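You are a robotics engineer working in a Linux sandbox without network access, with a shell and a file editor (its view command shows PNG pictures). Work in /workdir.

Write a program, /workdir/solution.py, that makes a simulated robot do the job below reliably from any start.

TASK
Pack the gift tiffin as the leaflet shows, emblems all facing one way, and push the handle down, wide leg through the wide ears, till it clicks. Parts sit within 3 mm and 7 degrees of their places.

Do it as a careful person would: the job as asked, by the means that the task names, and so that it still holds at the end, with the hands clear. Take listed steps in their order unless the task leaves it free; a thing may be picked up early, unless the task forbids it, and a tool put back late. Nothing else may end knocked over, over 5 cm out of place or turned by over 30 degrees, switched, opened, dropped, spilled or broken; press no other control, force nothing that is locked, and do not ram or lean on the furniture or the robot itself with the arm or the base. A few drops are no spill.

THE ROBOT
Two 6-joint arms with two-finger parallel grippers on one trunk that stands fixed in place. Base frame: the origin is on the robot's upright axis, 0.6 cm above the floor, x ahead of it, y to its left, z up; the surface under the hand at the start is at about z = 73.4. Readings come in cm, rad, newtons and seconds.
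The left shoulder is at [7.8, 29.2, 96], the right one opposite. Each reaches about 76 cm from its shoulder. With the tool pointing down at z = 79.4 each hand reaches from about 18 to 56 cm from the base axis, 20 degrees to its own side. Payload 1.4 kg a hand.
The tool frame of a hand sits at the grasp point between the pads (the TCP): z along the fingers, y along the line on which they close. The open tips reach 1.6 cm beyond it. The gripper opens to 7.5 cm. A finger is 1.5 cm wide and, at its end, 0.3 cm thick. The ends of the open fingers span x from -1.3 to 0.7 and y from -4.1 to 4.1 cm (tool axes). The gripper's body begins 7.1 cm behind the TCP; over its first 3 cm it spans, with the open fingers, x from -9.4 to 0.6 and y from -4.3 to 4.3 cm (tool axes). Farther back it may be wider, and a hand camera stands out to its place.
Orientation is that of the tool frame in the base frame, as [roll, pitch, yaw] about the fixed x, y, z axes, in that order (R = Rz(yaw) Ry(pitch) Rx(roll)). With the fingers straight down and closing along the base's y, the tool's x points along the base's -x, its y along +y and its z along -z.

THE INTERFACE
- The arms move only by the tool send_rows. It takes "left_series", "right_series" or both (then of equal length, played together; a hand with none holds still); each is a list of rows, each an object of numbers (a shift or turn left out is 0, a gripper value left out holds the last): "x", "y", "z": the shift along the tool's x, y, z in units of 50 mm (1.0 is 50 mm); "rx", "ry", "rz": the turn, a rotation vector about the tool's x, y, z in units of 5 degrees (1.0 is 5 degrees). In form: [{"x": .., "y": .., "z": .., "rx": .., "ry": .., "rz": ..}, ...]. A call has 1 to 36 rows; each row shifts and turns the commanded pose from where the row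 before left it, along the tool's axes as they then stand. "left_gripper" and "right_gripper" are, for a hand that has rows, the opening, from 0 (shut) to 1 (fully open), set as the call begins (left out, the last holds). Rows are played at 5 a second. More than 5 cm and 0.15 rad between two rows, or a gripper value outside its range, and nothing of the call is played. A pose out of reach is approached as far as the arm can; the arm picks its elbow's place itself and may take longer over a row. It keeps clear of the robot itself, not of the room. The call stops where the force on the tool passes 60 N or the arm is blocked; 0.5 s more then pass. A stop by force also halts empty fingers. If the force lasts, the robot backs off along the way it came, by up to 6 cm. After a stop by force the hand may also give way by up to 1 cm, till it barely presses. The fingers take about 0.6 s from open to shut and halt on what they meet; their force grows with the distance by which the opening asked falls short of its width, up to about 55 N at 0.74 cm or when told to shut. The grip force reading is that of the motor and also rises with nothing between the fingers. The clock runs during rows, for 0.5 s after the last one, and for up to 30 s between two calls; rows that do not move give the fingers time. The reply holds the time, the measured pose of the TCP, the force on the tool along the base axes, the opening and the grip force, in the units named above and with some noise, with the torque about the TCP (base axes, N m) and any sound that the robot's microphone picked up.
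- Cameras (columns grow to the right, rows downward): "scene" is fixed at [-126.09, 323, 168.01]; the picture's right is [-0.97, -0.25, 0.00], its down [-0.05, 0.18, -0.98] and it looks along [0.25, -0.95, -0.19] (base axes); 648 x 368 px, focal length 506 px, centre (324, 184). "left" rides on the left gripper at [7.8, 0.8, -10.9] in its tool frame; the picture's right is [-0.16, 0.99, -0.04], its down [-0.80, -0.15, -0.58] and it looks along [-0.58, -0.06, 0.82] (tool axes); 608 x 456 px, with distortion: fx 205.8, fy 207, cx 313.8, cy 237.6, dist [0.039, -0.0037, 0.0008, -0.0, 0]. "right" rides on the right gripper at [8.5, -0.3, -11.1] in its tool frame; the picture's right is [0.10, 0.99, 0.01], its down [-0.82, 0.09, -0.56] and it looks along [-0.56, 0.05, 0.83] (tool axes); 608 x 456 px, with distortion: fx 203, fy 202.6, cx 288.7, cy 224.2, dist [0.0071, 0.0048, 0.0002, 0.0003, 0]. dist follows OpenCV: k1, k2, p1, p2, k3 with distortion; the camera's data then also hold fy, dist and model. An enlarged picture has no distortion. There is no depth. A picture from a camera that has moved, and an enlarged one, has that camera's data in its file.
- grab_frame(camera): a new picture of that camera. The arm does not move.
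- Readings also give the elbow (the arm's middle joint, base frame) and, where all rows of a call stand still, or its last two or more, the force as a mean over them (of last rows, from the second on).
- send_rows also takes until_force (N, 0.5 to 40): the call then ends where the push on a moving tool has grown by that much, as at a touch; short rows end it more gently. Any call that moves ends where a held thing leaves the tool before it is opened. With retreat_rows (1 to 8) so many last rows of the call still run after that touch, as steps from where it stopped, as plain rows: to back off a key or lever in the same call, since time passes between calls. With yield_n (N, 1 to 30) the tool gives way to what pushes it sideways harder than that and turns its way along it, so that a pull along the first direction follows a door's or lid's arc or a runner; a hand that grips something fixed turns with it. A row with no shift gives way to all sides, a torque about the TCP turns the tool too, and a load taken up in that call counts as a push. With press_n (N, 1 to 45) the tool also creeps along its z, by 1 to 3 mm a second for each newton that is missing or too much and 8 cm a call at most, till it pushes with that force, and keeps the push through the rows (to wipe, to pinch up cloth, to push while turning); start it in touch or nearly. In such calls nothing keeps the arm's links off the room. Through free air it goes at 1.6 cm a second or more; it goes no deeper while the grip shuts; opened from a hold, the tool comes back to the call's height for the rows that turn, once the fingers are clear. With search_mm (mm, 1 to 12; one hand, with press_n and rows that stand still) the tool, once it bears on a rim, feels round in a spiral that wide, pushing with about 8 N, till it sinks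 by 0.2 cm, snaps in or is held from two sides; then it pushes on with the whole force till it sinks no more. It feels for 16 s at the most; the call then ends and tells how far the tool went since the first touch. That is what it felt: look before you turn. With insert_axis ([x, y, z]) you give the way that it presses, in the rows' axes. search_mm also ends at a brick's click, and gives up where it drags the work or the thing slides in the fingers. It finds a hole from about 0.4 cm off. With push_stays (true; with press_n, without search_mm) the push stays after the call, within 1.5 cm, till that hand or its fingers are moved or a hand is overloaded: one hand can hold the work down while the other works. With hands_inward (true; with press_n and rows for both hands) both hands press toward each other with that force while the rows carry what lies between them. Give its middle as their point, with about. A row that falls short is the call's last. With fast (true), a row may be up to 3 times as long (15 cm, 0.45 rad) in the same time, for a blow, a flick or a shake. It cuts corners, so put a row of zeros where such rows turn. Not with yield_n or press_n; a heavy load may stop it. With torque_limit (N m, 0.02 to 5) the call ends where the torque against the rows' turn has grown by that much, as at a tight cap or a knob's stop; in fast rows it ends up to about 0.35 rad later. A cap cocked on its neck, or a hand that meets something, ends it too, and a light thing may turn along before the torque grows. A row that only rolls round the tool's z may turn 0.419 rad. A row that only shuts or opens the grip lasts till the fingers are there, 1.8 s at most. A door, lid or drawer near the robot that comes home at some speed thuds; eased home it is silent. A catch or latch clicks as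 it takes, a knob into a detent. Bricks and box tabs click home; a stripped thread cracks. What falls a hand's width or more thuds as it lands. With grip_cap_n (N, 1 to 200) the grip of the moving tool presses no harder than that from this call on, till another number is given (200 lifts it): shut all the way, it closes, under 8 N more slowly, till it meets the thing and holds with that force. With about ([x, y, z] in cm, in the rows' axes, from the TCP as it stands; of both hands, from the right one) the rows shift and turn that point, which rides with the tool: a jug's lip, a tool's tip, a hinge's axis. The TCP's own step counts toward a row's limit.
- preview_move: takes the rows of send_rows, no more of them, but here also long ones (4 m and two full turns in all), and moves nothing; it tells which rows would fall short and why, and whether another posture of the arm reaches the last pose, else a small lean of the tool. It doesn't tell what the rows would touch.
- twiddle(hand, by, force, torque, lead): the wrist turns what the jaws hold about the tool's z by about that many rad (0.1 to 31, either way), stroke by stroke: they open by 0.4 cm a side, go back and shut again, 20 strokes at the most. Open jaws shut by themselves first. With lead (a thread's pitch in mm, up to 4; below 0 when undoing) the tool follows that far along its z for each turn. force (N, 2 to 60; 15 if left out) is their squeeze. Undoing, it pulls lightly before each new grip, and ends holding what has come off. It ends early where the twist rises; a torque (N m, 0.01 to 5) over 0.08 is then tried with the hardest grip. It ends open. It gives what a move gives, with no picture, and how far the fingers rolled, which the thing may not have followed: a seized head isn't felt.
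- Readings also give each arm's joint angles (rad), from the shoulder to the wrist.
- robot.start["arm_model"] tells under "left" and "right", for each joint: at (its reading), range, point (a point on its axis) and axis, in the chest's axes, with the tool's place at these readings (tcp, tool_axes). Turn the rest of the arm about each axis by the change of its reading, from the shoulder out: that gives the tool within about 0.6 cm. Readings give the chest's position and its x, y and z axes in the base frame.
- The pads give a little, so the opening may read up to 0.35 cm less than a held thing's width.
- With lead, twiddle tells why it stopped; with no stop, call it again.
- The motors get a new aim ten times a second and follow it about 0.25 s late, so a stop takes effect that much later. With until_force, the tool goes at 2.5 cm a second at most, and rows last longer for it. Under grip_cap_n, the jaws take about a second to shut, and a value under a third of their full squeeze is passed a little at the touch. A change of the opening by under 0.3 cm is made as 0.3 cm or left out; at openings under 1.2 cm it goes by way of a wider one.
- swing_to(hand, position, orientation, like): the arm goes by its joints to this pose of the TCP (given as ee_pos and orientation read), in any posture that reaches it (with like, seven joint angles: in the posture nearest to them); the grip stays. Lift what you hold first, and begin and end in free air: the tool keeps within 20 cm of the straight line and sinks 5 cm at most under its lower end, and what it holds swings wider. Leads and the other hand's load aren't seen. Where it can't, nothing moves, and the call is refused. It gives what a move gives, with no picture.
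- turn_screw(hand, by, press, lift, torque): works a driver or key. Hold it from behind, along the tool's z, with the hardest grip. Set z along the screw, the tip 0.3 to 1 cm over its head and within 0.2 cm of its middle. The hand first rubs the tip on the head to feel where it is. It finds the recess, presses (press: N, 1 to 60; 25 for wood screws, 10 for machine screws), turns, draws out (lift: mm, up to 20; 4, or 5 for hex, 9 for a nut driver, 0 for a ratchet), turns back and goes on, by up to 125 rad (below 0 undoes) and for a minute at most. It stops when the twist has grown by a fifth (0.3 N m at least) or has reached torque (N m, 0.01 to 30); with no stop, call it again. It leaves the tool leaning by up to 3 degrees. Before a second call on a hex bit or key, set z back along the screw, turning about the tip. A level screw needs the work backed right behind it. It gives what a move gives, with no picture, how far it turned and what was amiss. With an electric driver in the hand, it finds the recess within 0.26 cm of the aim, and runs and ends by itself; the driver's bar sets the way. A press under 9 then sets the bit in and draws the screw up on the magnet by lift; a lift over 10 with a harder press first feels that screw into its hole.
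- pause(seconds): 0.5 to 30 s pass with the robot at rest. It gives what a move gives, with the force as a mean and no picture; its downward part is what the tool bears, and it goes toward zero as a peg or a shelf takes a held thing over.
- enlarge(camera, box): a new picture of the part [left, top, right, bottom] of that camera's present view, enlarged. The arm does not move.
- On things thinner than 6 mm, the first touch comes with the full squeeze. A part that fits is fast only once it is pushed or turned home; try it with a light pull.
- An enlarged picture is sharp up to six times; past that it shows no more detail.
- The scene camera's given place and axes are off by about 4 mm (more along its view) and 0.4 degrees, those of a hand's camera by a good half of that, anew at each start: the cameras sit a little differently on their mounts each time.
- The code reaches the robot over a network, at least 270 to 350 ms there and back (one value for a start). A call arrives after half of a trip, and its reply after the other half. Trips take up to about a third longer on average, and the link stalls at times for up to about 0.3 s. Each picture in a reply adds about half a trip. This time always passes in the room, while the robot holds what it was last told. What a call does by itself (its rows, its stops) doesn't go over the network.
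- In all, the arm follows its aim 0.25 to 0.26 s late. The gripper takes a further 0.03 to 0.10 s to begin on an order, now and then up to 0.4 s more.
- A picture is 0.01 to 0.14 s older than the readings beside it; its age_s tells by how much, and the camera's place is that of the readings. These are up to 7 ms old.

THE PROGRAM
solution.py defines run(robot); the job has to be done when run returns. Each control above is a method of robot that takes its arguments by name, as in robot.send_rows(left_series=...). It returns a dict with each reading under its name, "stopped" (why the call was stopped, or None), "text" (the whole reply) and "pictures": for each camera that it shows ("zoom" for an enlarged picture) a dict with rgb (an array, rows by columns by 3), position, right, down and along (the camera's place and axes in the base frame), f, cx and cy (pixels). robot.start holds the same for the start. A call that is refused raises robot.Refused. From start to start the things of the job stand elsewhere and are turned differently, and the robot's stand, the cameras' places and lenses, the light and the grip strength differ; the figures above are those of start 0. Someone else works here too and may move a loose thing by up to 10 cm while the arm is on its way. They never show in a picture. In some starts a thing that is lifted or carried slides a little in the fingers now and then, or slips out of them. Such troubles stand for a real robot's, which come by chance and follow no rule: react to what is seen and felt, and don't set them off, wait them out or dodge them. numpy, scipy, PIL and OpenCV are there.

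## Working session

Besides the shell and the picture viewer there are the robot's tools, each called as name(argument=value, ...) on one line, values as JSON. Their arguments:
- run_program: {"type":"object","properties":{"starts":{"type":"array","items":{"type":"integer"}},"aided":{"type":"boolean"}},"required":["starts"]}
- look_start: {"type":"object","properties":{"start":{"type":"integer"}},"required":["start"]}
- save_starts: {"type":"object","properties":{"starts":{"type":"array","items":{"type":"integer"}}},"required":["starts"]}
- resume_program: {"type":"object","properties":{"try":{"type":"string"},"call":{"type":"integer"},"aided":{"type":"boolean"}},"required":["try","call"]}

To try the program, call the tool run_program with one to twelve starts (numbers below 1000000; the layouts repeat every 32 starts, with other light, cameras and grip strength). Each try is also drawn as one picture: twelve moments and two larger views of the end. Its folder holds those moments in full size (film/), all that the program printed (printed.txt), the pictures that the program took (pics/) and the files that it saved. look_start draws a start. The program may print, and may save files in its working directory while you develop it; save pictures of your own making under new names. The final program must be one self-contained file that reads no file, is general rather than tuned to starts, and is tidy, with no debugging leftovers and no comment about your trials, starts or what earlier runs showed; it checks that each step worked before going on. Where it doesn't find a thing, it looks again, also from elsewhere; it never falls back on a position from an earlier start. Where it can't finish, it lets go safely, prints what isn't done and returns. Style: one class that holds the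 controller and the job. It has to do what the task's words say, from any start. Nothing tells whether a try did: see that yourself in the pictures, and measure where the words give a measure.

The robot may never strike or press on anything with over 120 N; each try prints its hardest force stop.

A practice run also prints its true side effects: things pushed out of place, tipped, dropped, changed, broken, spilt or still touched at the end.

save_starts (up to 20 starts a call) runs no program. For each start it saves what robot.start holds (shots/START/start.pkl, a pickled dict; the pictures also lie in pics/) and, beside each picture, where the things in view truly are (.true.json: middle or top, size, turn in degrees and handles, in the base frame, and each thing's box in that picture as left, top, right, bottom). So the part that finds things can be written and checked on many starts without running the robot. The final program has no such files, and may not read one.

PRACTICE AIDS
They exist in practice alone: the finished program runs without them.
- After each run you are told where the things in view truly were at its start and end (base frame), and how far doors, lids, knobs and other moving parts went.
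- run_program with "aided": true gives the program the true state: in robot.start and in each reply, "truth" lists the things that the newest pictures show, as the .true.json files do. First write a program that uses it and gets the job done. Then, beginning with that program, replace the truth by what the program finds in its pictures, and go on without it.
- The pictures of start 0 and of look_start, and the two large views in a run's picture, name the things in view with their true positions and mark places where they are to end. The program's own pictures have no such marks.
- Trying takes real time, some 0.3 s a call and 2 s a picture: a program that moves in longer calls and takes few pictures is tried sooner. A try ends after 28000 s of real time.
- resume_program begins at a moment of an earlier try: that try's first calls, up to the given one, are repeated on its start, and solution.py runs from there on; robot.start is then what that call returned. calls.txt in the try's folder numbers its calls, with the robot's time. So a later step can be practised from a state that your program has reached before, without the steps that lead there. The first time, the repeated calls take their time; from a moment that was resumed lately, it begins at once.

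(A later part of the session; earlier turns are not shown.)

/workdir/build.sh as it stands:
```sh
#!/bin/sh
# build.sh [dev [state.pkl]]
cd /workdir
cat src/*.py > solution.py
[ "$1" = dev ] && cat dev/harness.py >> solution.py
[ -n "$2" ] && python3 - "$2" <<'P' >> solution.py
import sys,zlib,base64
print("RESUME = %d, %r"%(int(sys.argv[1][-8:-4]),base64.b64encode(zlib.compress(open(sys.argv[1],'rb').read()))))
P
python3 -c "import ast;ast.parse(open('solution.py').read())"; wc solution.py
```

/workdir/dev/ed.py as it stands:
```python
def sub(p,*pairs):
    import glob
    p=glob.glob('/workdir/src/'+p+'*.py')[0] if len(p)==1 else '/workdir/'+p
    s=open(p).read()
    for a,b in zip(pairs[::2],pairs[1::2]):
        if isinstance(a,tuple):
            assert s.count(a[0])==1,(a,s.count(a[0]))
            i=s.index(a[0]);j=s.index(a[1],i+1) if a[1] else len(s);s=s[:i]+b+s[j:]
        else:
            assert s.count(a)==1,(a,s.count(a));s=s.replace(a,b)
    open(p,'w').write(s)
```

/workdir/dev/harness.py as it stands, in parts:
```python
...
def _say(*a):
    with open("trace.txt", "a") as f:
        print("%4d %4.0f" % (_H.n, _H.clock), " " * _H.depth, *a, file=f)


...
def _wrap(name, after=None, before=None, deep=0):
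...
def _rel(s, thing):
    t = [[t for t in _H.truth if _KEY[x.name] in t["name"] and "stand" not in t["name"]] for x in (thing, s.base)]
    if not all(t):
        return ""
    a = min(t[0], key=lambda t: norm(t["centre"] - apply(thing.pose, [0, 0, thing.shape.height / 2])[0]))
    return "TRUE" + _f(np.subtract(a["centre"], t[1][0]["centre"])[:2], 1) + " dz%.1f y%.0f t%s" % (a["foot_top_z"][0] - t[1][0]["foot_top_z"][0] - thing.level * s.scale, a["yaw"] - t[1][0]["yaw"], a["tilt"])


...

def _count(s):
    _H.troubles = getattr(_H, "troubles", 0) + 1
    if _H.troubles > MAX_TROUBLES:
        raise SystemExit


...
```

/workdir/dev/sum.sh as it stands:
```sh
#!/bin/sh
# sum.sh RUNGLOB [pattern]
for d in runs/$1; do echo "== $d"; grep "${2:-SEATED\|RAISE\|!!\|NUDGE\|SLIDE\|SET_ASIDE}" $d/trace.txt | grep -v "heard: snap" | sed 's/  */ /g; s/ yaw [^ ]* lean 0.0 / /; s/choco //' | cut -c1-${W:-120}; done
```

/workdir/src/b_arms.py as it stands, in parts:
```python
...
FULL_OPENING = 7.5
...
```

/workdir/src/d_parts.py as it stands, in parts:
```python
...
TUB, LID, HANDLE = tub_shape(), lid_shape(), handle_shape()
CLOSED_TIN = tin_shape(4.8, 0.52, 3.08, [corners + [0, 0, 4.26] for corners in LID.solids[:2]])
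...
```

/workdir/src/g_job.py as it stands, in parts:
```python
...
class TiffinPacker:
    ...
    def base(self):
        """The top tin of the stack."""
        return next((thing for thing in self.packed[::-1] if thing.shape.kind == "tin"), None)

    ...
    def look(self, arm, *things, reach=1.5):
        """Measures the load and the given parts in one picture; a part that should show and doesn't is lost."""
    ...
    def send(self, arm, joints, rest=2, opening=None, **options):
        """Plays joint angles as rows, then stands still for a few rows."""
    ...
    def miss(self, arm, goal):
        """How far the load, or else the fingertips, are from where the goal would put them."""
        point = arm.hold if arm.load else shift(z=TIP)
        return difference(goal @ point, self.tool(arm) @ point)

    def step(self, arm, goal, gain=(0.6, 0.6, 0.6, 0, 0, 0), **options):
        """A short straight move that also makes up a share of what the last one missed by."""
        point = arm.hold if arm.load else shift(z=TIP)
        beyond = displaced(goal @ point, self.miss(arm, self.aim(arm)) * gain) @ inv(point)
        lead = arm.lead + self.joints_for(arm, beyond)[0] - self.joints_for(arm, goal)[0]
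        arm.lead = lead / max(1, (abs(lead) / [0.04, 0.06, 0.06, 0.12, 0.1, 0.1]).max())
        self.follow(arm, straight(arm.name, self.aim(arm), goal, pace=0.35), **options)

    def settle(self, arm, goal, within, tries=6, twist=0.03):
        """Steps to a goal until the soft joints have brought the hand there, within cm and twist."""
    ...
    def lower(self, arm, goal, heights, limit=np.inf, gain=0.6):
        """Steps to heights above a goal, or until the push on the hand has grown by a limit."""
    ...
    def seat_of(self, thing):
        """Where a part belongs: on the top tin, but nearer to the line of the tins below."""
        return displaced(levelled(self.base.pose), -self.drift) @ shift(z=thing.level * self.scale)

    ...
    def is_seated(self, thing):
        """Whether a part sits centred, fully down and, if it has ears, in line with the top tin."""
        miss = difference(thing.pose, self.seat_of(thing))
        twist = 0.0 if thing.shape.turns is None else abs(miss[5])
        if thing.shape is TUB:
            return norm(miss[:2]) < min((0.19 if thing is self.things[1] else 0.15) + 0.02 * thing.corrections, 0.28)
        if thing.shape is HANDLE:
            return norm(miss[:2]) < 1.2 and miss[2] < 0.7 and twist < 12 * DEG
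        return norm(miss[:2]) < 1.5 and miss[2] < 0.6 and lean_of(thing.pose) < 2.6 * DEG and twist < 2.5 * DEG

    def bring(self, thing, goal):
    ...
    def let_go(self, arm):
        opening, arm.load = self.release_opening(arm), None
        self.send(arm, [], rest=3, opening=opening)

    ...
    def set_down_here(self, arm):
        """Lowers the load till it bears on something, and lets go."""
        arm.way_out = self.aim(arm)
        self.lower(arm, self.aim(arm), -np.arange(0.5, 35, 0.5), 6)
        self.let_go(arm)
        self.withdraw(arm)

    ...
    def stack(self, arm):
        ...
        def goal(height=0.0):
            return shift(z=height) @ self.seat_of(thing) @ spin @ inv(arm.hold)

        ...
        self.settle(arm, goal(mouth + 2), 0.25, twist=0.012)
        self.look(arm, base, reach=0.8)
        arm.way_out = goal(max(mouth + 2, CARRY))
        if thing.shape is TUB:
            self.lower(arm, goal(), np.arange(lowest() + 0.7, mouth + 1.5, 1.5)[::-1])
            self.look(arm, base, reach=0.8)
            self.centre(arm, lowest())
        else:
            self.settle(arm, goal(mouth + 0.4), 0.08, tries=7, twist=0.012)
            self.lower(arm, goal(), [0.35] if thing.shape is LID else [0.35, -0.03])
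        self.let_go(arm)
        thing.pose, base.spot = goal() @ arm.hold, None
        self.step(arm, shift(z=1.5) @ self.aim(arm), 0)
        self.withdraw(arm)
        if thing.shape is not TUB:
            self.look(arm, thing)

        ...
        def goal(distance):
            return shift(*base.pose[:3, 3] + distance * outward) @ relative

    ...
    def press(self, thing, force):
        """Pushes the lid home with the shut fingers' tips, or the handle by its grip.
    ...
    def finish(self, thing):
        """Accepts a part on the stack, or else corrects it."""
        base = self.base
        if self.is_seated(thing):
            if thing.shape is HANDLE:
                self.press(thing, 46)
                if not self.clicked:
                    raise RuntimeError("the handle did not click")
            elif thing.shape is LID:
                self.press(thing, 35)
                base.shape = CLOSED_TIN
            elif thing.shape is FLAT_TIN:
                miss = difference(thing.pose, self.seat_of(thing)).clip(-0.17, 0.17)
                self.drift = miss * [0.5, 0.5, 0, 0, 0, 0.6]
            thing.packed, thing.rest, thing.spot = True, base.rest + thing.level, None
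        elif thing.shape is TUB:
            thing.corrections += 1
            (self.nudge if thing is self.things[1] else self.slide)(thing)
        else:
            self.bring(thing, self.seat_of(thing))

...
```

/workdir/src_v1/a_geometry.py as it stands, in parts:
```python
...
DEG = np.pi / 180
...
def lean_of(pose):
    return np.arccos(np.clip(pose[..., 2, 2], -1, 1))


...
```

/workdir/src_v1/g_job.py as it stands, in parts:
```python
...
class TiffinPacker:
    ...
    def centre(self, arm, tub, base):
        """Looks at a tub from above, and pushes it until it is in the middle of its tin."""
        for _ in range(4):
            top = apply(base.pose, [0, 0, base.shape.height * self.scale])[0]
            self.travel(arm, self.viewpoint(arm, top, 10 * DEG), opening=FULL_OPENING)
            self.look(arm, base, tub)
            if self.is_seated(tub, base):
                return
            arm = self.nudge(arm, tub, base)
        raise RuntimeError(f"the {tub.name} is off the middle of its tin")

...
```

```bash
cd /workdir/dev; cat > /tmp/e.py <<'E'
from ed import sub
sub('g', '''            self.settle(arm, goal(mouth + 0.4), 0.08, tries=7, twist=0.012)
            self.lower(arm, goal(), [0.35] if thing.shape is LID else [0.35, -0.03])
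''','''            for _ in range(4):
                self.settle(arm, goal(mouth + 0.4), 0.08, tries=7, twist=0.012)
                self.step(arm, goal(0.35))
                if norm(self.miss(arm, goal(0.35))[:2]) < 0.2:
                    break
            if thing.shape is not LID:
                self.step(arm, goal(-0.03))
''',
'''        return norm(miss[:2]) < 1.5 and miss[2] < 0.6 and lean_of(thing.pose) < 2.6 * DEG and twist < 2.5 * DEG
''','''        level = lean_of(thing.pose) < (4.6 if thing.shape is LID else 2.6) * DEG
        return norm(miss[:2]) < 1.5 and miss[2] < 0.7 and level and twist < 2.5 * DEG
''',
'''                self.press(thing, 35)
                base.shape = CLOSED_TIN
''','''                self.press(thing, 35)
                self.send(self.busy, [], rest=4, opening=FULL_OPENING)
                self.look(self.busy, thing)
                gap = (thing.pose - self.seat_of(thing))[2, 3] + LID.ring[0] * lean_of(thing.pose)
                if gap > 0.33 + 0.15 * self.setbacks:
                    raise RuntimeError("the lid is not home")
                base.shape = CLOSED_TIN
''')
sub('dev/harness.py','''def _count(s):''','''_wrap("finish", lambda s, r, thing: thing.shape is LID and _say("LIDGAP %.2f %.1f" % ((thing.pose - s.seat_of(thing))[2, 3], lean_of(thing.pose) / DEG), _rel(s, thing)))


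def _count(s):''')
E
PYTHONPATH=. python3 /tmp/e.py; cd ..; for d in runs/03[5-7]* runs/041*; do grep -B2 "LET_GO" $d/trace.txt | grep " w0\.[2-9]\| w1\.[0-4]" | grep -v "z7\|z8[01]" | sed 's/.*\. \[//; s/ [^ ]* [^ ]* [^ ]*\] z/ z/' | awk '{ if (sqrt($1*$1+$2*$2)>0.17) print }'; done | head -30
```

```text
-0.02 0.32 -0.22 z85.5 F [0 2 6] w0.36
0.34 0.40 -0.22 z88.2 F [5 -4 8] w0.40
0.29 0.27 -0.40 z84.6 F [7 -5 7] w0.41
0.10 0.15 -0.07 z89.1 F [-0 0 5] w0.35
0.18 -0.04 -0.12 z86.0 F [2 -1 0] w0.42
0.12 -0.15 -0.08 z89.6 F [5 -3 0] w0.40
0.18 0.01 -0.01 z89.3 F [-3 1 1] w0.36
0.11 0.19 -0.30 z88.7 F [3 -2 8] w0.38
0.17 0.13 -0.10 z84.4 F [-3 3 7] w0.36
```

```bash
cd /workdir/dev; cat > /tmp/e.py <<'E'
from ed import sub
sub('g', ('''            for _ in range(4):
                self.settle(arm, goal(mouth + 0.4)''', '''        self.let_go(arm)
        thing.pose, base.spot'''),'''            for _ in range(3):
                self.settle(arm, goal(mouth + 0.8), 0.1, tries=7, twist=0.012)
                self.lower(arm, goal(), (mouth + 0.45, mouth + 0.1))
                if norm(self.miss(arm, goal())[:2]) < 0.16:
                    break
            self.lower(arm, goal(), [0.3] if thing.shape is LID else [0.3, -0.03])
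''')
E
PYTHONPATH=. python3 /tmp/e.py; cd ..; ./build.sh dev
```

```text
  1996  12046 102110 solution.py
```

run_program(starts=[66,68,72,73,74,75,76,77,78,79,80,81], aided=true)

```text
start 66: the program ran to its end; ended at 933 s after 436 calls; force stops 0; side effects: none; picture: runs/042_start66/film.png
truly, at the start (base frame, cm): deep tiffin tin middle [29.3, 27.6, 77.3], turned -121.0 degrees; choco cookie tub middle [39.6, -18.9, 75.1], turned -100.0 degrees; choco cookie tub middle [56.3, 28.9, 75.1], turned -154.0 degrees; yellow tiffin tin middle [26.6, 45.5, 76.0], turned 82.0 degrees; cheese cookie tub middle [41.3, -4.5, 75.1], turned 63.0 degrees; red tiffin tin middle [27.9, 70.4, 76.0], turned -94.0 degrees; jam cookie tub middle [40.0, 14.0, 75.1], turned 64.0 degrees; tiffin lid middle [42.3, 45.1, 75.1], turned 115.0 degrees; tiffin handle middle [56.0, 12.4, 82.7], turned -84.0 degrees; handle stand middle [56.3, 12.4, 75.6], turned -84.0 degrees
truly, at the end (base frame, cm): deep tiffin tin middle [34.4, 4.1, 77.3], turned -132.0 degrees; choco cookie tub middle [34.4, 4.0, 75.6], turned -63.0 degrees; choco cookie tub middle [34.5, 4.0, 78.7], turned 162.0 degrees; yellow tiffin tin middle [34.4, 4.1, 82.9], turned -132.0 degrees; cheese cookie tub middle [34.5, 4.2, 82.8], turned -1.0 degrees; red tiffin tin middle [34.3, 4.1, 87.1], turned -132.0 degrees; jam cookie tub middle [34.4, 3.9, 87.0], turned 131.0 degrees; tiffin lid middle [34.3, 4.1, 90.4], turned 41.0 degrees; tiffin handle middle [34.4, 4.1, 87.1], turned -132.0 degrees; leaflet middle [61.4, 65.4, 86.9], turned -85.0 degrees
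The tiffin is packed.

start 68: the program ran to its end; ended at 187 s after 117 calls; force stops 0; side effects: none; picture: runs/042_start68/film.png
truly, at the start (base frame, cm): deep tiffin tin middle [52.7, 40.7, 78.5], turned -92.0 degrees; choco cookie tub middle [50.2, 18.2, 76.4], turned 82.0 degrees; choco cookie tub middle [36.0, 24.0, 76.4], turned -30.0 degrees; yellow tiffin tin middle [30.1, 54.9, 77.2], turned 118.0 degrees; cheese cookie tub middle [48.6, 26.4, 76.4], turned 36.0 degrees; red tiffin tin middle [47.4, 66.3, 77.2], turned 130.0 degrees; jam cookie tub middle [54.3, 2.4, 76.4], turned 179.0 degrees; tiffin lid middle [22.0, 77.1, 76.4], turned -103.0 degrees; tiffin handle middle [69.9, 16.8, 83.8], turned -69.0 degrees
truly, at the end (base frame, cm): deep tiffin tin middle [52.7, 40.7, 78.5], turned -92.0 degrees; choco cookie tub middle [50.2, 18.2, 76.4], turned 82.0 degrees; choco cookie tub middle [36.0, 24.0, 76.4], turned -30.0 degrees; yellow tiffin tin middle [30.1, 54.9, 77.2], turned 118.0 degrees; cheese cookie tub middle [48.6, 26.4, 76.4], turned 36.0 degrees; red tiffin tin middle [47.4, 66.3, 77.2], turned 130.0 degrees; jam cookie tub middle [54.3, 2.4, 76.4], turned 179.0 degrees; tiffin lid middle [22.0, 77.1, 76.4], turned -103.0 degrees; tiffin handle middle [69.9, 16.8, 83.8], turned -69.0 degrees; handle stand middle [69.7, 16.7, 76.9], turned -69.0 degrees
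Trouble: matmul: Input operand 1 does not have enough dimensions (has 0, gufunc core with signature (n?,k),(k,m?)->(n?,m?) requires 1)
Trouble: matmul: Input operand 1 does not have enough dimensions (has 0, gufunc core with signature (n?,k),(k,m?)->(n?,m?) requires 1)
Trouble: matmul: Input operand 1 does not have enough dimensions (has 0, gufunc core with signature (n?,k),(k,m?)->(n?,m?) requires 1)
Trouble: matmul: Input operand 1 does not have enough dimensions (has 0, gufunc core with signature (n?,k),(k,m?)->(n?,m?) requires 1)
Trouble: matmul: Input operand 1 does not have enough dimensions (has 0, gufunc core with signature (n?,k),(k,m?)->(n?,m?) requires 1)
Trouble: matmul: Input operand 1 does not have enough dimensions (has 0, gufunc core with signature (n?,k),(k,m?)->(n?,m?) requires 1)
Trouble: matmul: Input operand 1 does not have enough dimensions (has 0, gufunc core with signature (n?,k),(k,m?)->(n?,m?) requires 1)
Trouble: matmul: Input operand 1 does not have enough dimensions (has 0, gufunc core with signature (n?,k),(k,m?)->(n?,m?) requires 1)
Trouble: matmul: Input operand 1 does not have enough dimensions (has 0, gufunc core with signature (n?,k),(k,m?)->(n?,m?) requires 1)

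start 72: the program ran to its end; ended at 849 s after 415 calls; force stops 0; side effects: none; picture: runs/042_start72/film.png
truly, at the start (base frame, cm): deep tiffin tin middle [41.9, 6.5, 77.8], turned 133.0 degrees; choco cookie tub middle [59.1, -0.8, 75.6], turned -10.0 degrees; choco cookie tub middle [48.9, -5.0, 75.6], turned 68.0 degrees; yellow tiffin tin middle [38.2, 48.8, 76.4], turned -178.0 degrees; cheese cookie tub middle [38.4, -7.7, 75.6], turned 96.0 degrees; red tiffin tin middle [35.0, 27.3, 76.4], turned -102.0 degrees; jam cookie tub middle [30.2, 4.6, 75.6], turned 10.0 degrees; tiffin lid middle [50.6, 25.3, 75.5], turned 145.0 degrees; tiffin handle middle [62.1, -15.8, 83.2], turned -137.0 degrees; handle stand middle [62.3, -16.0, 76.1], turned -137.0 degrees
truly, at the end (base frame, cm): deep tiffin tin middle [42.5, 14.3, 77.8], turned -143.0 degrees; choco cookie tub middle [42.5, 14.2, 76.1], turned 13.0 degrees; choco cookie tub middle [42.4, 14.2, 79.1], turned 81.0 degrees; yellow tiffin tin middle [42.4, 14.3, 83.4], turned -143.0 degrees; cheese cookie tub middle [42.4, 14.2, 83.3], turned 118.0 degrees; red tiffin tin middle [42.4, 14.3, 87.6], turned -144.0 degrees; jam cookie tub middle [42.4, 14.2, 87.5], turned 32.0 degrees; tiffin lid middle [42.3, 14.3, 90.9], turned 156.0 degrees; tiffin handle middle [42.5, 14.3, 87.6], turned -144.0 degrees
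The tiffin is packed.

start 73: the program ran to its end; ended at 771 s after 380 calls; force stops 0; side effects: none; picture: runs/042_start73/film.png
truly, at the start (base frame, cm): deep tiffin tin middle [57.0, 16.8, 78.5], turned 86.0 degrees; choco cookie tub middle [34.5, 15.4, 76.2], turned -90.0 degrees; choco cookie tub middle [53.6, -8.1, 76.2], turned -165.0 degrees; yellow tiffin tin middle [36.6, 32.3, 77.1], turned -69.0 degrees; cheese cookie tub middle [42.5, 5.3, 76.2], turned -75.0 degrees; red tiffin tin middle [33.9, 54.2, 77.1], turned 68.0 degrees; jam cookie tub middle [41.6, -7.0, 76.2], turned -27.0 degrees; tiffin lid middle [49.0, 48.4, 76.2], turned -148.0 degrees; tiffin handle middle [68.7, -7.7, 83.9], turned -100.0 degrees
truly, at the end (base frame, cm): deep tiffin tin middle [45.0, 19.9, 78.5], turned -38.0 degrees; choco cookie tub middle [45.1, 19.8, 79.8], turned -89.0 degrees; choco cookie tub middle [45.0, 19.9, 76.7], turned -134.0 degrees; yellow tiffin tin middle [45.0, 19.8, 84.0], turned -38.0 degrees; cheese cookie tub middle [45.0, 19.9, 84.0], turned -63.0 degrees; red tiffin tin middle [45.0, 19.8, 88.3], turned -38.0 degrees; jam cookie tub middle [45.0, 19.9, 88.2], turned 8.0 degrees; tiffin lid middle [45.0, 19.8, 91.6], turned 167.0 degrees; tiffin handle middle [45.0, 19.9, 88.3], turned -38.0 degrees
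The tiffin is packed.

start 74: the program ran to its end; ended at 864 s after 417 calls; force stops 0; side effects: none; picture: runs/042_start74/film.png
truly, at the start (base frame, cm): deep tiffin tin middle [53.8, 29.7, 77.3], turned -133.0 degrees; choco cookie tub middle [47.7, -12.6, 75.1], turned -177.0 degrees; choco cookie tub middle [38.7, 7.9, 75.1], turned -177.0 degrees; yellow tiffin tin middle [34.9, 50.5, 76.0], turned 119.0 degrees; cheese cookie tub middle [49.9, -1.7, 75.1], turned 107.0 degrees; red tiffin tin middle [48.2, 55.9, 76.0], turned 79.0 degrees; jam cookie tub middle [52.5, -26.5, 75.1], turned 134.0 degrees; tiffin lid middle [35.5, 68.5, 75.0], turned -125.0 degrees; tiffin handle middle [67.7, 7.9, 82.8], turned -44.0 degrees
truly, at the end (base frame, cm): deep tiffin tin middle [37.4, 22.0, 77.3], turned -30.0 degrees; choco cookie tub middle [37.3, 22.1, 75.6], turned -143.0 degrees; choco cookie tub middle [37.5, 22.0, 78.7], turned -165.0 degrees; yellow tiffin tin middle [37.4, 22.0, 83.0], turned -30.0 degrees; cheese cookie tub middle [37.4, 22.1, 82.9], turned 118.0 degrees; red tiffin tin middle [37.4, 22.1, 87.3], turned -31.0 degrees; jam cookie tub middle [37.4, 22.1, 87.2], turned -165.0 degrees; tiffin lid middle [37.3, 22.0, 90.6], turned 166.0 degrees; tiffin handle middle [37.4, 22.0, 87.3], turned -30.0 degrees
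The tiffin is packed.

start 75: the program ran to its end; ended at 795 s after 365 calls; force stops 0; side effects: none; picture: runs/042_start75/film.png
truly, at the start (base frame, cm): deep tiffin tin middle [57.2, 21.0, 76.8], turned 67.0 degrees; choco cookie tub middle [43.3, -3.9, 74.6], turned -134.0 degrees; choco cookie tub middle [42.7, -18.0, 74.6], turned 75.0 degrees; yellow tiffin tin middle [39.6, 8.8, 75.5], turned 88.0 degrees; cheese cookie tub middle [31.3, -22.2, 74.6], turned -151.0 degrees; red tiffin tin middle [61.5, 38.9, 75.5], turned 172.0 degrees; jam cookie tub middle [62.7, -7.3, 74.6], turned 97.0 degrees; tiffin lid middle [51.2, 52.4, 74.6], turned -87.0 degrees; tiffin handle middle [54.1, -20.4, 82.1], turned -105.0 degrees; handle stand middle [54.3, -20.5, 75.1], turned -105.0 degrees
truly, at the end (base frame, cm): deep tiffin tin middle [34.7, -10.8, 76.8], turned 5.0 degrees; choco cookie tub middle [35.0, -10.8, 75.1], turned -125.0 degrees; choco cookie tub middle [34.9, -10.8, 78.1], turned 123.0 degrees; yellow tiffin tin middle [34.7, -10.9, 82.3], turned 5.0 degrees; cheese cookie tub middle [34.8, -10.8, 82.2], turned 168.0 degrees; red tiffin tin middle [34.7, -11.0, 86.4], turned 5.0 degrees; jam cookie tub middle [34.8, -10.9, 86.3], turned 114.0 degrees; tiffin lid middle [34.7, -11.0, 89.6], turned -171.0 degrees; tiffin handle middle [34.7, -10.8, 86.4], turned 5.0 degrees
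The tiffin is packed.

start 76: the program ran to its end; ended at 979 s after 475 calls; force stops 0; side effects: none; picture: runs/042_start76/film.png
truly, at the start (base frame, cm): deep tiffin tin middle [46.7, 20.2, 78.0], turned -179.0 degrees; choco cookie tub middle [29.5, 21.9, 75.7], turned 61.0 degrees; choco cookie tub middle [37.1, -19.0, 75.7], turned -58.0 degrees; yellow tiffin tin middle [32.4, 63.9, 76.6], turned 79.0 degrees; cheese cookie tub middle [37.9, 8.6, 75.7], turned -53.0 degrees; red tiffin tin middle [22.8, 44.2, 76.6], turned 162.0 degrees; jam cookie tub middle [30.0, 10.4, 75.7], turned 159.0 degrees; tiffin lid middle [40.2, 37.1, 75.7], turned 7.0 degrees; tiffin handle middle [52.9, -0.3, 83.4], turned -58.0 degrees; handle stand middle [52.7, -0.5, 76.2], turned -58.0 degrees
truly, at the end (base frame, cm): deep tiffin tin middle [34.1, -4.2, 78.0], turned 10.0 degrees; choco cookie tub middle [33.9, -4.0, 76.2], turned 59.0 degrees; choco cookie tub middle [34.2, -4.1, 79.3], turned -29.0 degrees; yellow tiffin tin middle [34.0, -4.2, 83.6], turned 10.0 degrees; cheese cookie tub middle [34.1, -4.3, 83.5], turned -76.0 degrees; red tiffin tin middle [34.0, -4.3, 87.9], turned 10.0 degrees; jam cookie tub middle [34.1, -4.2, 87.8], turned 135.0 degrees; tiffin lid middle [34.0, -4.2, 91.2], turned -53.0 degrees; tiffin handle middle [34.1, -4.2, 87.9], turned 10.0 degrees; leaflet middle [57.8, 66.8, 86.5], turned -87.0 degrees
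The tiffin is packed.

start 77: the program ran to its end; ended at 755 s after 396 calls; force stops 0; side effects: none; picture: runs/042_start77/film.png
truly, at the start (base frame, cm): deep tiffin tin middle [40.1, 30.0, 78.4], turned 24.0 degrees; choco cookie tub middle [51.8, 9.8, 76.3], turned 180.0 degrees; choco cookie tub middle [52.4, 18.1, 76.3], turned 157.0 degrees; yellow tiffin tin middle [36.7, 59.9, 77.1], turned 89.0 degrees; cheese cookie tub middle [30.2, -5.2, 76.3], turned 132.0 degrees; red tiffin tin middle [32.0, 17.0, 77.1], turned -99.0 degrees; jam cookie tub middle [41.8, 3.0, 76.3], turned -140.0 degrees; tiffin lid middle [26.6, 47.6, 76.2], turned 24.0 degrees; tiffin handle middle [61.3, -1.5, 83.8], turned -101.0 degrees; handle stand middle [61.6, -1.6, 76.7], turned -101.0 degrees; leaflet middle [63.3, 52.1, 88.1], turned -94.0 degrees
truly, at the end (base frame, cm): deep tiffin tin middle [40.7, 35.7, 78.4], turned -27.0 degrees; choco cookie tub middle [40.7, 35.6, 76.7], turned -137.0 degrees; choco cookie tub middle [40.7, 35.6, 79.8], turned -179.0 degrees; yellow tiffin tin middle [40.6, 35.7, 84.0], turned -27.0 degrees; cheese cookie tub middle [40.6, 35.6, 83.9], turned -155.0 degrees; red tiffin tin middle [40.6, 35.7, 88.1], turned -28.0 degrees; jam cookie tub middle [40.6, 35.7, 88.0], turned -99.0 degrees; tiffin lid middle [40.6, 35.7, 91.4], turned -43.0 degrees; tiffin handle middle [40.7, 35.7, 88.2], turned -29.0 degrees; leaflet middle [63.3, 52.1, 88.1], turned -94.0 degrees
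The tiffin is packed.

start 78: the program ran to its end; ended at 862 s after 406 calls; force stops 0; side effects: none; picture: runs/042_start78/film.png
truly, at the start (base frame, cm): deep tiffin tin middle [38.2, 32.5, 77.5], turned 22.0 degrees; choco cookie tub middle [21.4, 16.0, 75.3], turned 13.0 degrees; choco cookie tub middle [35.5, 13.8, 75.3], turned 67.0 degrees; yellow tiffin tin middle [22.0, 72.6, 76.2], turned 178.0 degrees; cheese cookie tub middle [24.5, 30.8, 75.3], turned -102.0 degrees; red tiffin tin middle [16.6, 56.3, 76.2], turned 170.0 degrees; jam cookie tub middle [37.2, -6.8, 75.3], turned 45.0 degrees; tiffin lid middle [36.7, 51.5, 75.2], turned -91.0 degrees; tiffin handle middle [62.2, 14.0, 83.0], turned -126.0 degrees
truly, at the end (base frame, cm): deep tiffin tin middle [28.1, 5.4, 77.5], turned -168.0 degrees; choco cookie tub middle [28.3, 5.4, 75.8], turned -65.0 degrees; choco cookie tub middle [28.1, 5.3, 78.9], turned 68.0 degrees; yellow tiffin tin middle [28.1, 5.3, 83.2], turned -168.0 degrees; cheese cookie tub middle [28.0, 5.3, 83.1], turned 121.0 degrees; red tiffin tin middle [28.0, 5.4, 87.5], turned -167.0 degrees; jam cookie tub middle [28.0, 5.4, 87.4], turned 77.0 degrees; tiffin lid middle [28.0, 5.3, 90.8], turned -179.0 degrees; tiffin handle middle [28.1, 5.4, 87.5], turned -167.0 degrees; leaflet middle [59.7, 62.7, 86.0], turned -72.0 degrees
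Trouble: the jam tub is not where it was
The tiffin is packed.

start 79: the program ran to its end; ended at 685 s after 333 calls; force stops 0; side effects: none; picture: runs/042_start79/film.png
truly, at the start (base frame, cm): deep tiffin tin middle [48.7, 40.5, 77.1], turned -167.0 degrees; choco cookie tub middle [51.4, 18.0, 74.9], turned -59.0 degrees; choco cookie tub middle [40.8, -3.2, 74.9], turned -147.0 degrees; yellow tiffin tin middle [27.1, 48.2, 75.7], turned -54.0 degrees; cheese cookie tub middle [65.9, 21.4, 74.9], turned 167.0 degrees; red tiffin tin middle [35.4, 25.2, 75.7], turned 105.0 degrees; jam cookie tub middle [37.8, 4.9, 74.9], turned -173.0 degrees; tiffin lid middle [41.6, 65.2, 74.8], turned 75.0 degrees; tiffin handle middle [53.6, 0.7, 82.4], turned -98.0 degrees; handle stand middle [53.9, 0.6, 75.4], turned -98.0 degrees
truly, at the end (base frame, cm): deep tiffin tin middle [42.8, 39.7, 77.1], turned -104.0 degrees; choco cookie tub middle [42.7, 39.7, 78.4], turned -22.0 degrees; choco cookie tub middle [42.8, 39.7, 75.4], turned -70.0 degrees; yellow tiffin tin middle [42.7, 39.6, 82.6], turned -104.0 degrees; cheese cookie tub middle [42.7, 39.6, 82.5], turned -150.0 degrees; red tiffin tin middle [42.7, 39.6, 86.8], turned -104.0 degrees; jam cookie tub middle [42.8, 39.6, 86.7], turned -107.0 degrees; tiffin lid middle [42.7, 39.6, 90.1], turned 52.0 degrees; tiffin handle middle [42.8, 39.7, 86.8], turned -103.0 degrees
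The tiffin is packed.

start 80: the program ran to its end; ended at 701 s after 369 calls; force stops 0; side effects: none; picture: runs/042_start80/film.png
truly, at the start (base frame, cm): deep tiffin tin middle [54.4, 26.3, 77.2], turned 11.0 degrees; choco cookie tub middle [31.2, 21.8, 74.9], turned -174.0 degrees; choco cookie tub middle [66.0, 15.1, 74.9], turned 125.0 degrees; yellow tiffin tin middle [51.7, 45.2, 75.8], turned -58.0 degrees; cheese cookie tub middle [44.6, -8.4, 74.9], turned 24.0 degrees; red tiffin tin middle [28.7, 34.6, 75.8], turned -22.0 degrees; jam cookie tub middle [30.6, 14.0, 74.9], turned -74.0 degrees; tiffin lid middle [35.6, 57.7, 74.9], turned 39.0 degrees; tiffin handle middle [48.3, 4.2, 82.6], turned -58.0 degrees; handle stand middle [48.6, 4.4, 75.4], turned -58.0 degrees
truly, at the end (base frame, cm): deep tiffin tin middle [43.3, 27.2, 77.2], turned -33.0 degrees; choco cookie tub middle [43.4, 27.1, 78.5], turned -136.0 degrees; choco cookie tub middle [43.4, 27.1, 75.4], turned 103.0 degrees; yellow tiffin tin middle [43.3, 27.1, 82.8], turned -34.0 degrees; cheese cookie tub middle [43.2, 27.1, 82.7], turned 53.0 degrees; red tiffin tin middle [43.2, 27.1, 87.1], turned -34.0 degrees; jam cookie tub middle [43.1, 27.1, 87.0], turned -65.0 degrees; tiffin lid middle [43.3, 27.1, 90.5], turned -13.0 degrees; tiffin handle middle [43.3, 27.2, 87.1], turned -34.0 degrees
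Trouble: the jam tub is not where it was
Trouble: the left hand bears on something
The tiffin is packed.

start 81: the program ran to its end; ended at 881 s after 436 calls; force stops 0; side effects: none; picture: runs/042_start81/film.png
truly, at the start (base frame, cm): deep tiffin tin middle [25.6, 23.4, 76.9], turned 55.0 degrees; choco cookie tub middle [55.3, 18.6, 74.6], turned -173.0 degrees; choco cookie tub middle [40.8, 20.0, 74.6], turned -19.0 degrees; yellow tiffin tin middle [42.8, 54.5, 75.5], turned 96.0 degrees; cheese cookie tub middle [43.8, -10.3, 74.6], turned -58.0 degrees; red tiffin tin middle [24.4, 49.4, 75.5], turned -97.0 degrees; jam cookie tub middle [29.2, -2.6, 74.6], turned -157.0 degrees; tiffin lid middle [40.1, 32.5, 74.6], turned 1.0 degrees; tiffin handle middle [53.3, -3.4, 82.4], turned -82.0 degrees; handle stand middle [53.6, -3.3, 75.1], turned -82.0 degrees
truly, at the end (base frame, cm): deep tiffin tin middle [29.8, 11.3, 76.9], turned -29.0 degrees; choco cookie tub middle [29.9, 11.5, 75.1], turned 162.0 degrees; choco cookie tub middle [29.9, 11.4, 78.3], turned -45.0 degrees; yellow tiffin tin middle [29.8, 11.3, 82.6], turned -29.0 degrees; cheese cookie tub middle [29.8, 11.3, 82.5], turned -23.0 degrees; red tiffin tin middle [29.9, 11.1, 86.8], turned -29.0 degrees; jam cookie tub middle [29.7, 11.3, 86.8], turned -152.0 degrees; tiffin lid middle [29.9, 11.1, 90.2], turned -34.0 degrees; tiffin handle middle [29.8, 11.3, 86.9], turned -30.0 degrees; leaflet middle [63.5, 55.0, 87.0], turned -83.0 degrees
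The tiffin is packed.
```

```bash
cd /workdir; n=$(grep -n "RAISE" runs/042_start68/trace.txt | head -1 | cut -d: -f1); sed -n "$((n-8)),$((n+22))p" runs/042_start68/trace.txt | cut -c1-190; grep -c . runs/042_start68/trace.txt; grep "FOUND\|SITE" runs/042_start68/trace.txt | cut -c1-250
```

```text
  10   10   see l yellow tin sup 0.96 sh 1.00 lead 28 #4 [27.76 56.59 73.77] y121.7 l0.0 mf 3/5 s0.994 t73.79 ERR[-2.34 1.69 -1.05] dyaw 3.7
  11   24  went l [32.4 12.5 100.8] q [-0.52 0.08 0.06 1.17 -0.00 -0.61] miss [0.2 -0.1 0.0 0.0 -0.6 0.0]
  12   24  see l jam tub sup 0.89 sh 1.00 #3 [48.89 27.98 73.77] y-1.9 l0.1 mf 7/6 s1.010 t73.78 ERR[-5.42 25.58 -1.07]
  13   24  see l first choco tub sup 0.90 sh 1.00 #0 [55.24 3.03 73.96] y-2.3 l0.1 mf 10/7 s1.006 t73.88 ERR[5.04 -15.17 -0.88]
  14   24  see l jam tub sup 0.94 sh 1.00 #3 [48.41 27.94 73.86] y-2.0 l0.0 mf 11/8 s1.006 t73.88 ERR[-5.89 25.54 -0.98]
  14   24  SEARCH
  16   24   see l deep tin sup 0.90 sh 1.00 lead 1 #5 [52.47 42.65 73.98] y-90.9 l0.1 mf 17/9 s0.991 t74.11 ERR[-0.23 1.95 -0.80] dyaw 1.1
  17   24   NOT l handle sup 0.73 sh 1.00 lead 38
  18   24   RAISE in measure matmul: Input operand 1 does not have enough dimensions (has 0, gufunc core with signature (n?,k),(k,m?)->(n?,m?) requires 1) Traceback (most recent call last):
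  File "solution.py", line 1871, in new
    r = old(self, *a, **k)
  File "solution.py", line 918, in measure
    fits = [self.match(view, thing, [guess], reach, lean) for guess in guesses]
            ~~~~~~~~~~^^^^^^^^^^^^^^^^^^^^^^^^^^^^^^^^^^^
  File "solution.py", line 904, in match
    agrees = thing.lead and fit.pose[:3, 0] @ self.in_view(view, thing.pose)[:3, 0]
                                              ~~~~~~~~~~~~^^^^^^^^^^^^^^^^^^
  File "solution.py", line 806, in in_view
    return stretched(inv(view.camera) @ pose, 1 / self.scale)
                     ~~~~~~~~~~~~~~~~~^~~~~~
ValueError: matmul: Input operand 1 does not have enough dimensions (has 0, gufunc core with signature (n?,k),(k,m?)->(n?,m?) requires 1)

  18   24  RECOVER
  19   34      . [0.24 -0.13 0.02 -0.25 -0.34 0.77] z100.8 F [4 -2 1] w7.49
  20   37  went l [31.5 21.4 98.8] q [-0.26 0.24 -0.01 1.43 0.00 -0.61] miss [-0.0 0.1 0.0 0.1 0.6 -0.4]
  21   37  see l jam tub sup 0.83 sh 1.00 #3 [48.28 28.08 74.13] y-2.3 l0.1 mf 20/10 s0.994 t74.15 ERR[-6.01 25.67 -0.73]
  22   37  see l first choco tub sup 0.98 sh 1.00 #0 [54.71 3.36 74.14] y-2.9 l0.1 mf 22/11 s0.994 t74.18 ERR[4.51 -14.84 -0.72]
  23   37  see l yellow tin sup 0.94 sh 1.00 lead 27 #4 [28.41 57.30 74.20] y119.3 l0.2 mf 24/12 s0.994 t74.19 ERR[-1.68 2.40 -0.62] dyaw 1.3
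  23   37  SEARCH
  25   37   see l red tin sup 0.89 sh 1.00 lead 20 #6 [46.11 69.53 74.19] y130.6 l0.1 mf 24/13 s0.994 t74.19 ERR[-1.29 3.23 -0.62] dyaw 0.6
  26   47  went l [31.7 13.2 101.1] q [-0.52 0.08 0.06 1.17 -0.00 -0.61] miss [0.1 -0.0 0.2 -0.0 -0.5 -0.5]
231
```

```bash
cd /workdir; dev/sum.sh "042*" "LIDGAP\|RAISE\|SEATED first\|SEATED lid" | grep -v matmul | cut -c1-110 | paste -sd' ' | sed 's/== runs./\n/g; s/ first tub//g; s/ dz[^ ]* y[^ ]*//g' | cut -c1-520
```

```text
042_start66  116 234 UNSEATED [0.20 0.04 0.00] TRUE[0.2 0.1] t0  141 285 SEATED [-0.06 -0.06 0.00] TRUE[-0.1 0.0] t0  336 734 SEATED lid [-0.10 0.12 0.26] yaw 59.9 lean 1.5 TRUE[0.0 0.0] t2  363 781 LIDGAP 0.20 1.4 TRUE[0.0 0.0] t0 
042_start68 
042_start72  125 274 SEATED [0.02 -0.10 0.00] TRUE[0.0 -0.1] t0  325 677 SEATED lid [-0.03 -0.12 0.07] yaw 150.0 lean 0.5 TRUE[-0.1 0.0] t0  350 720 LIDGAP 0.09 0.5 TRUE[-0.1 0.0] t0 
042_start73  114 247 SEATED [-0.05 0.00 0.00] TRUE[-0.1 0.0] t0  289 592 SEATED lid [0.06 0.03 0.10] yaw -10.0 lean 0.2 TRUE[0.0 0.0] t1  317 640 LIDGAP 0.13 0.1 TRUE[0.0 0.1] t0 
042_start74  111 234 UNSEATED [0.21 -0.00 0.00] TRUE[0.1 0.0] t0  133 281 SEATED [-0.08 0.06 0.00] TRUE[-0.2 0.1] t0  334 693 SEATED lid [-0.05 -0.02 0.07] yaw -39.8 lean 0.4 TRUE[-0.1 -0.1] t0  359 734 LIDGAP 0.07 0.1 TRUE[-0.1 -0.1] t0 
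042_start75  87 191 SEATED [0.19 0.04 0.00] TRUE[0.2 0.0] t0  280 611 SEATED lid [-0.06 0.01 0.40] yaw -89.8 lean 0.3 TRUE[0.0 0.0] t1  307 672 LIDGAP 0.09 0.3 TRUE[0.0 0.0] t0 
042_start76  118 240 UNSEATED [-0.17 0.16 0.00] TRUE[-0.2 0.2] t0  140 290 UNSEATED [-0.14 0.16 0.00] TRUE[-0.1 0.1] t0  161 332 SEATED [-0.12 0.13 0.00] TRUE[-0.1 0.2] t0  387 803 SEATED lid [-0.11 0.05 0.23] yaw -69.8 lean 0.4 TRUE[0.0 0.1] t1  413 861 LIDGAP 0.14 0.3 TRUE[0.0 0.1] t0 
042_start77  96 180 SEATED [0.07 0.00 0.00] TRUE[0.1 0.1] t0  305 588 SEATED lid [0.05 0.04 0.14] yaw -39.8 lean 0.5 TRUE[-0.1 -0.1] t1  333 635 LIDGAP 0.12 0.4 TRUE[-0.1 0.0] t0 
042_start78  113 240 UNSEATED [-0.06 -0.22 0.00] TRUE[-0.1 -0.2] t0  138 300 SEATED [0.07 -0.01 0.00] TRUE[0.1 0.0] t0  258 572 RAISE in look the jam tub is not where it was   321 701 SEATED lid [-0.02 -0.17 0.08] yaw 79.7 lean 0.3 TRUE[0.0 0.0] t1  344 741 LIDGAP 0.04 0.3 TRUE[0.0 0.0] t0 
042_start79  92 195 SEATED [-0.01 0.01 0.00] TRUE[0.1 0.1] t0  256 540 SEATED lid [-0.01 0.05 0.17] yaw 80.1 lean 0.3 TRUE[-0.1 0.1] t1  279 580 LIDGAP 0.14 0.4 TRUE[-0.1 0.0] t0 
042_start80  106 208 SEATED [0.03 -0.03 0.00] TRUE[0.0 0.0] t0  220 429 RAISE in look the jam tub is not where it was   245 472 RAISE in settle the left hand bears on something   289 556 SEATED lid [0.05 -0.07 0.09] yaw -19.6 lean 0.3 TRUE[0.0 0.1] t0  310 592 LIDGAP 0.18 0.1 TRUE[0.0 0.1] t0 
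042_start81  92 186 UNSEATED [0.19 -0.03 0.00] TRUE[0.1 0.0] t0  113 231 SEATED [0.05 0.04 0.00] TRUE[0.0 0.1] t0  344 694 SEATED lid [-0.08 0.00 0.03] yaw -10.1 lean 0.7 TRUE[-0.1 0.0] t0  369 736 LIDGAP 0.07 0.5 TRUE[-0.1 0.0] t0
```

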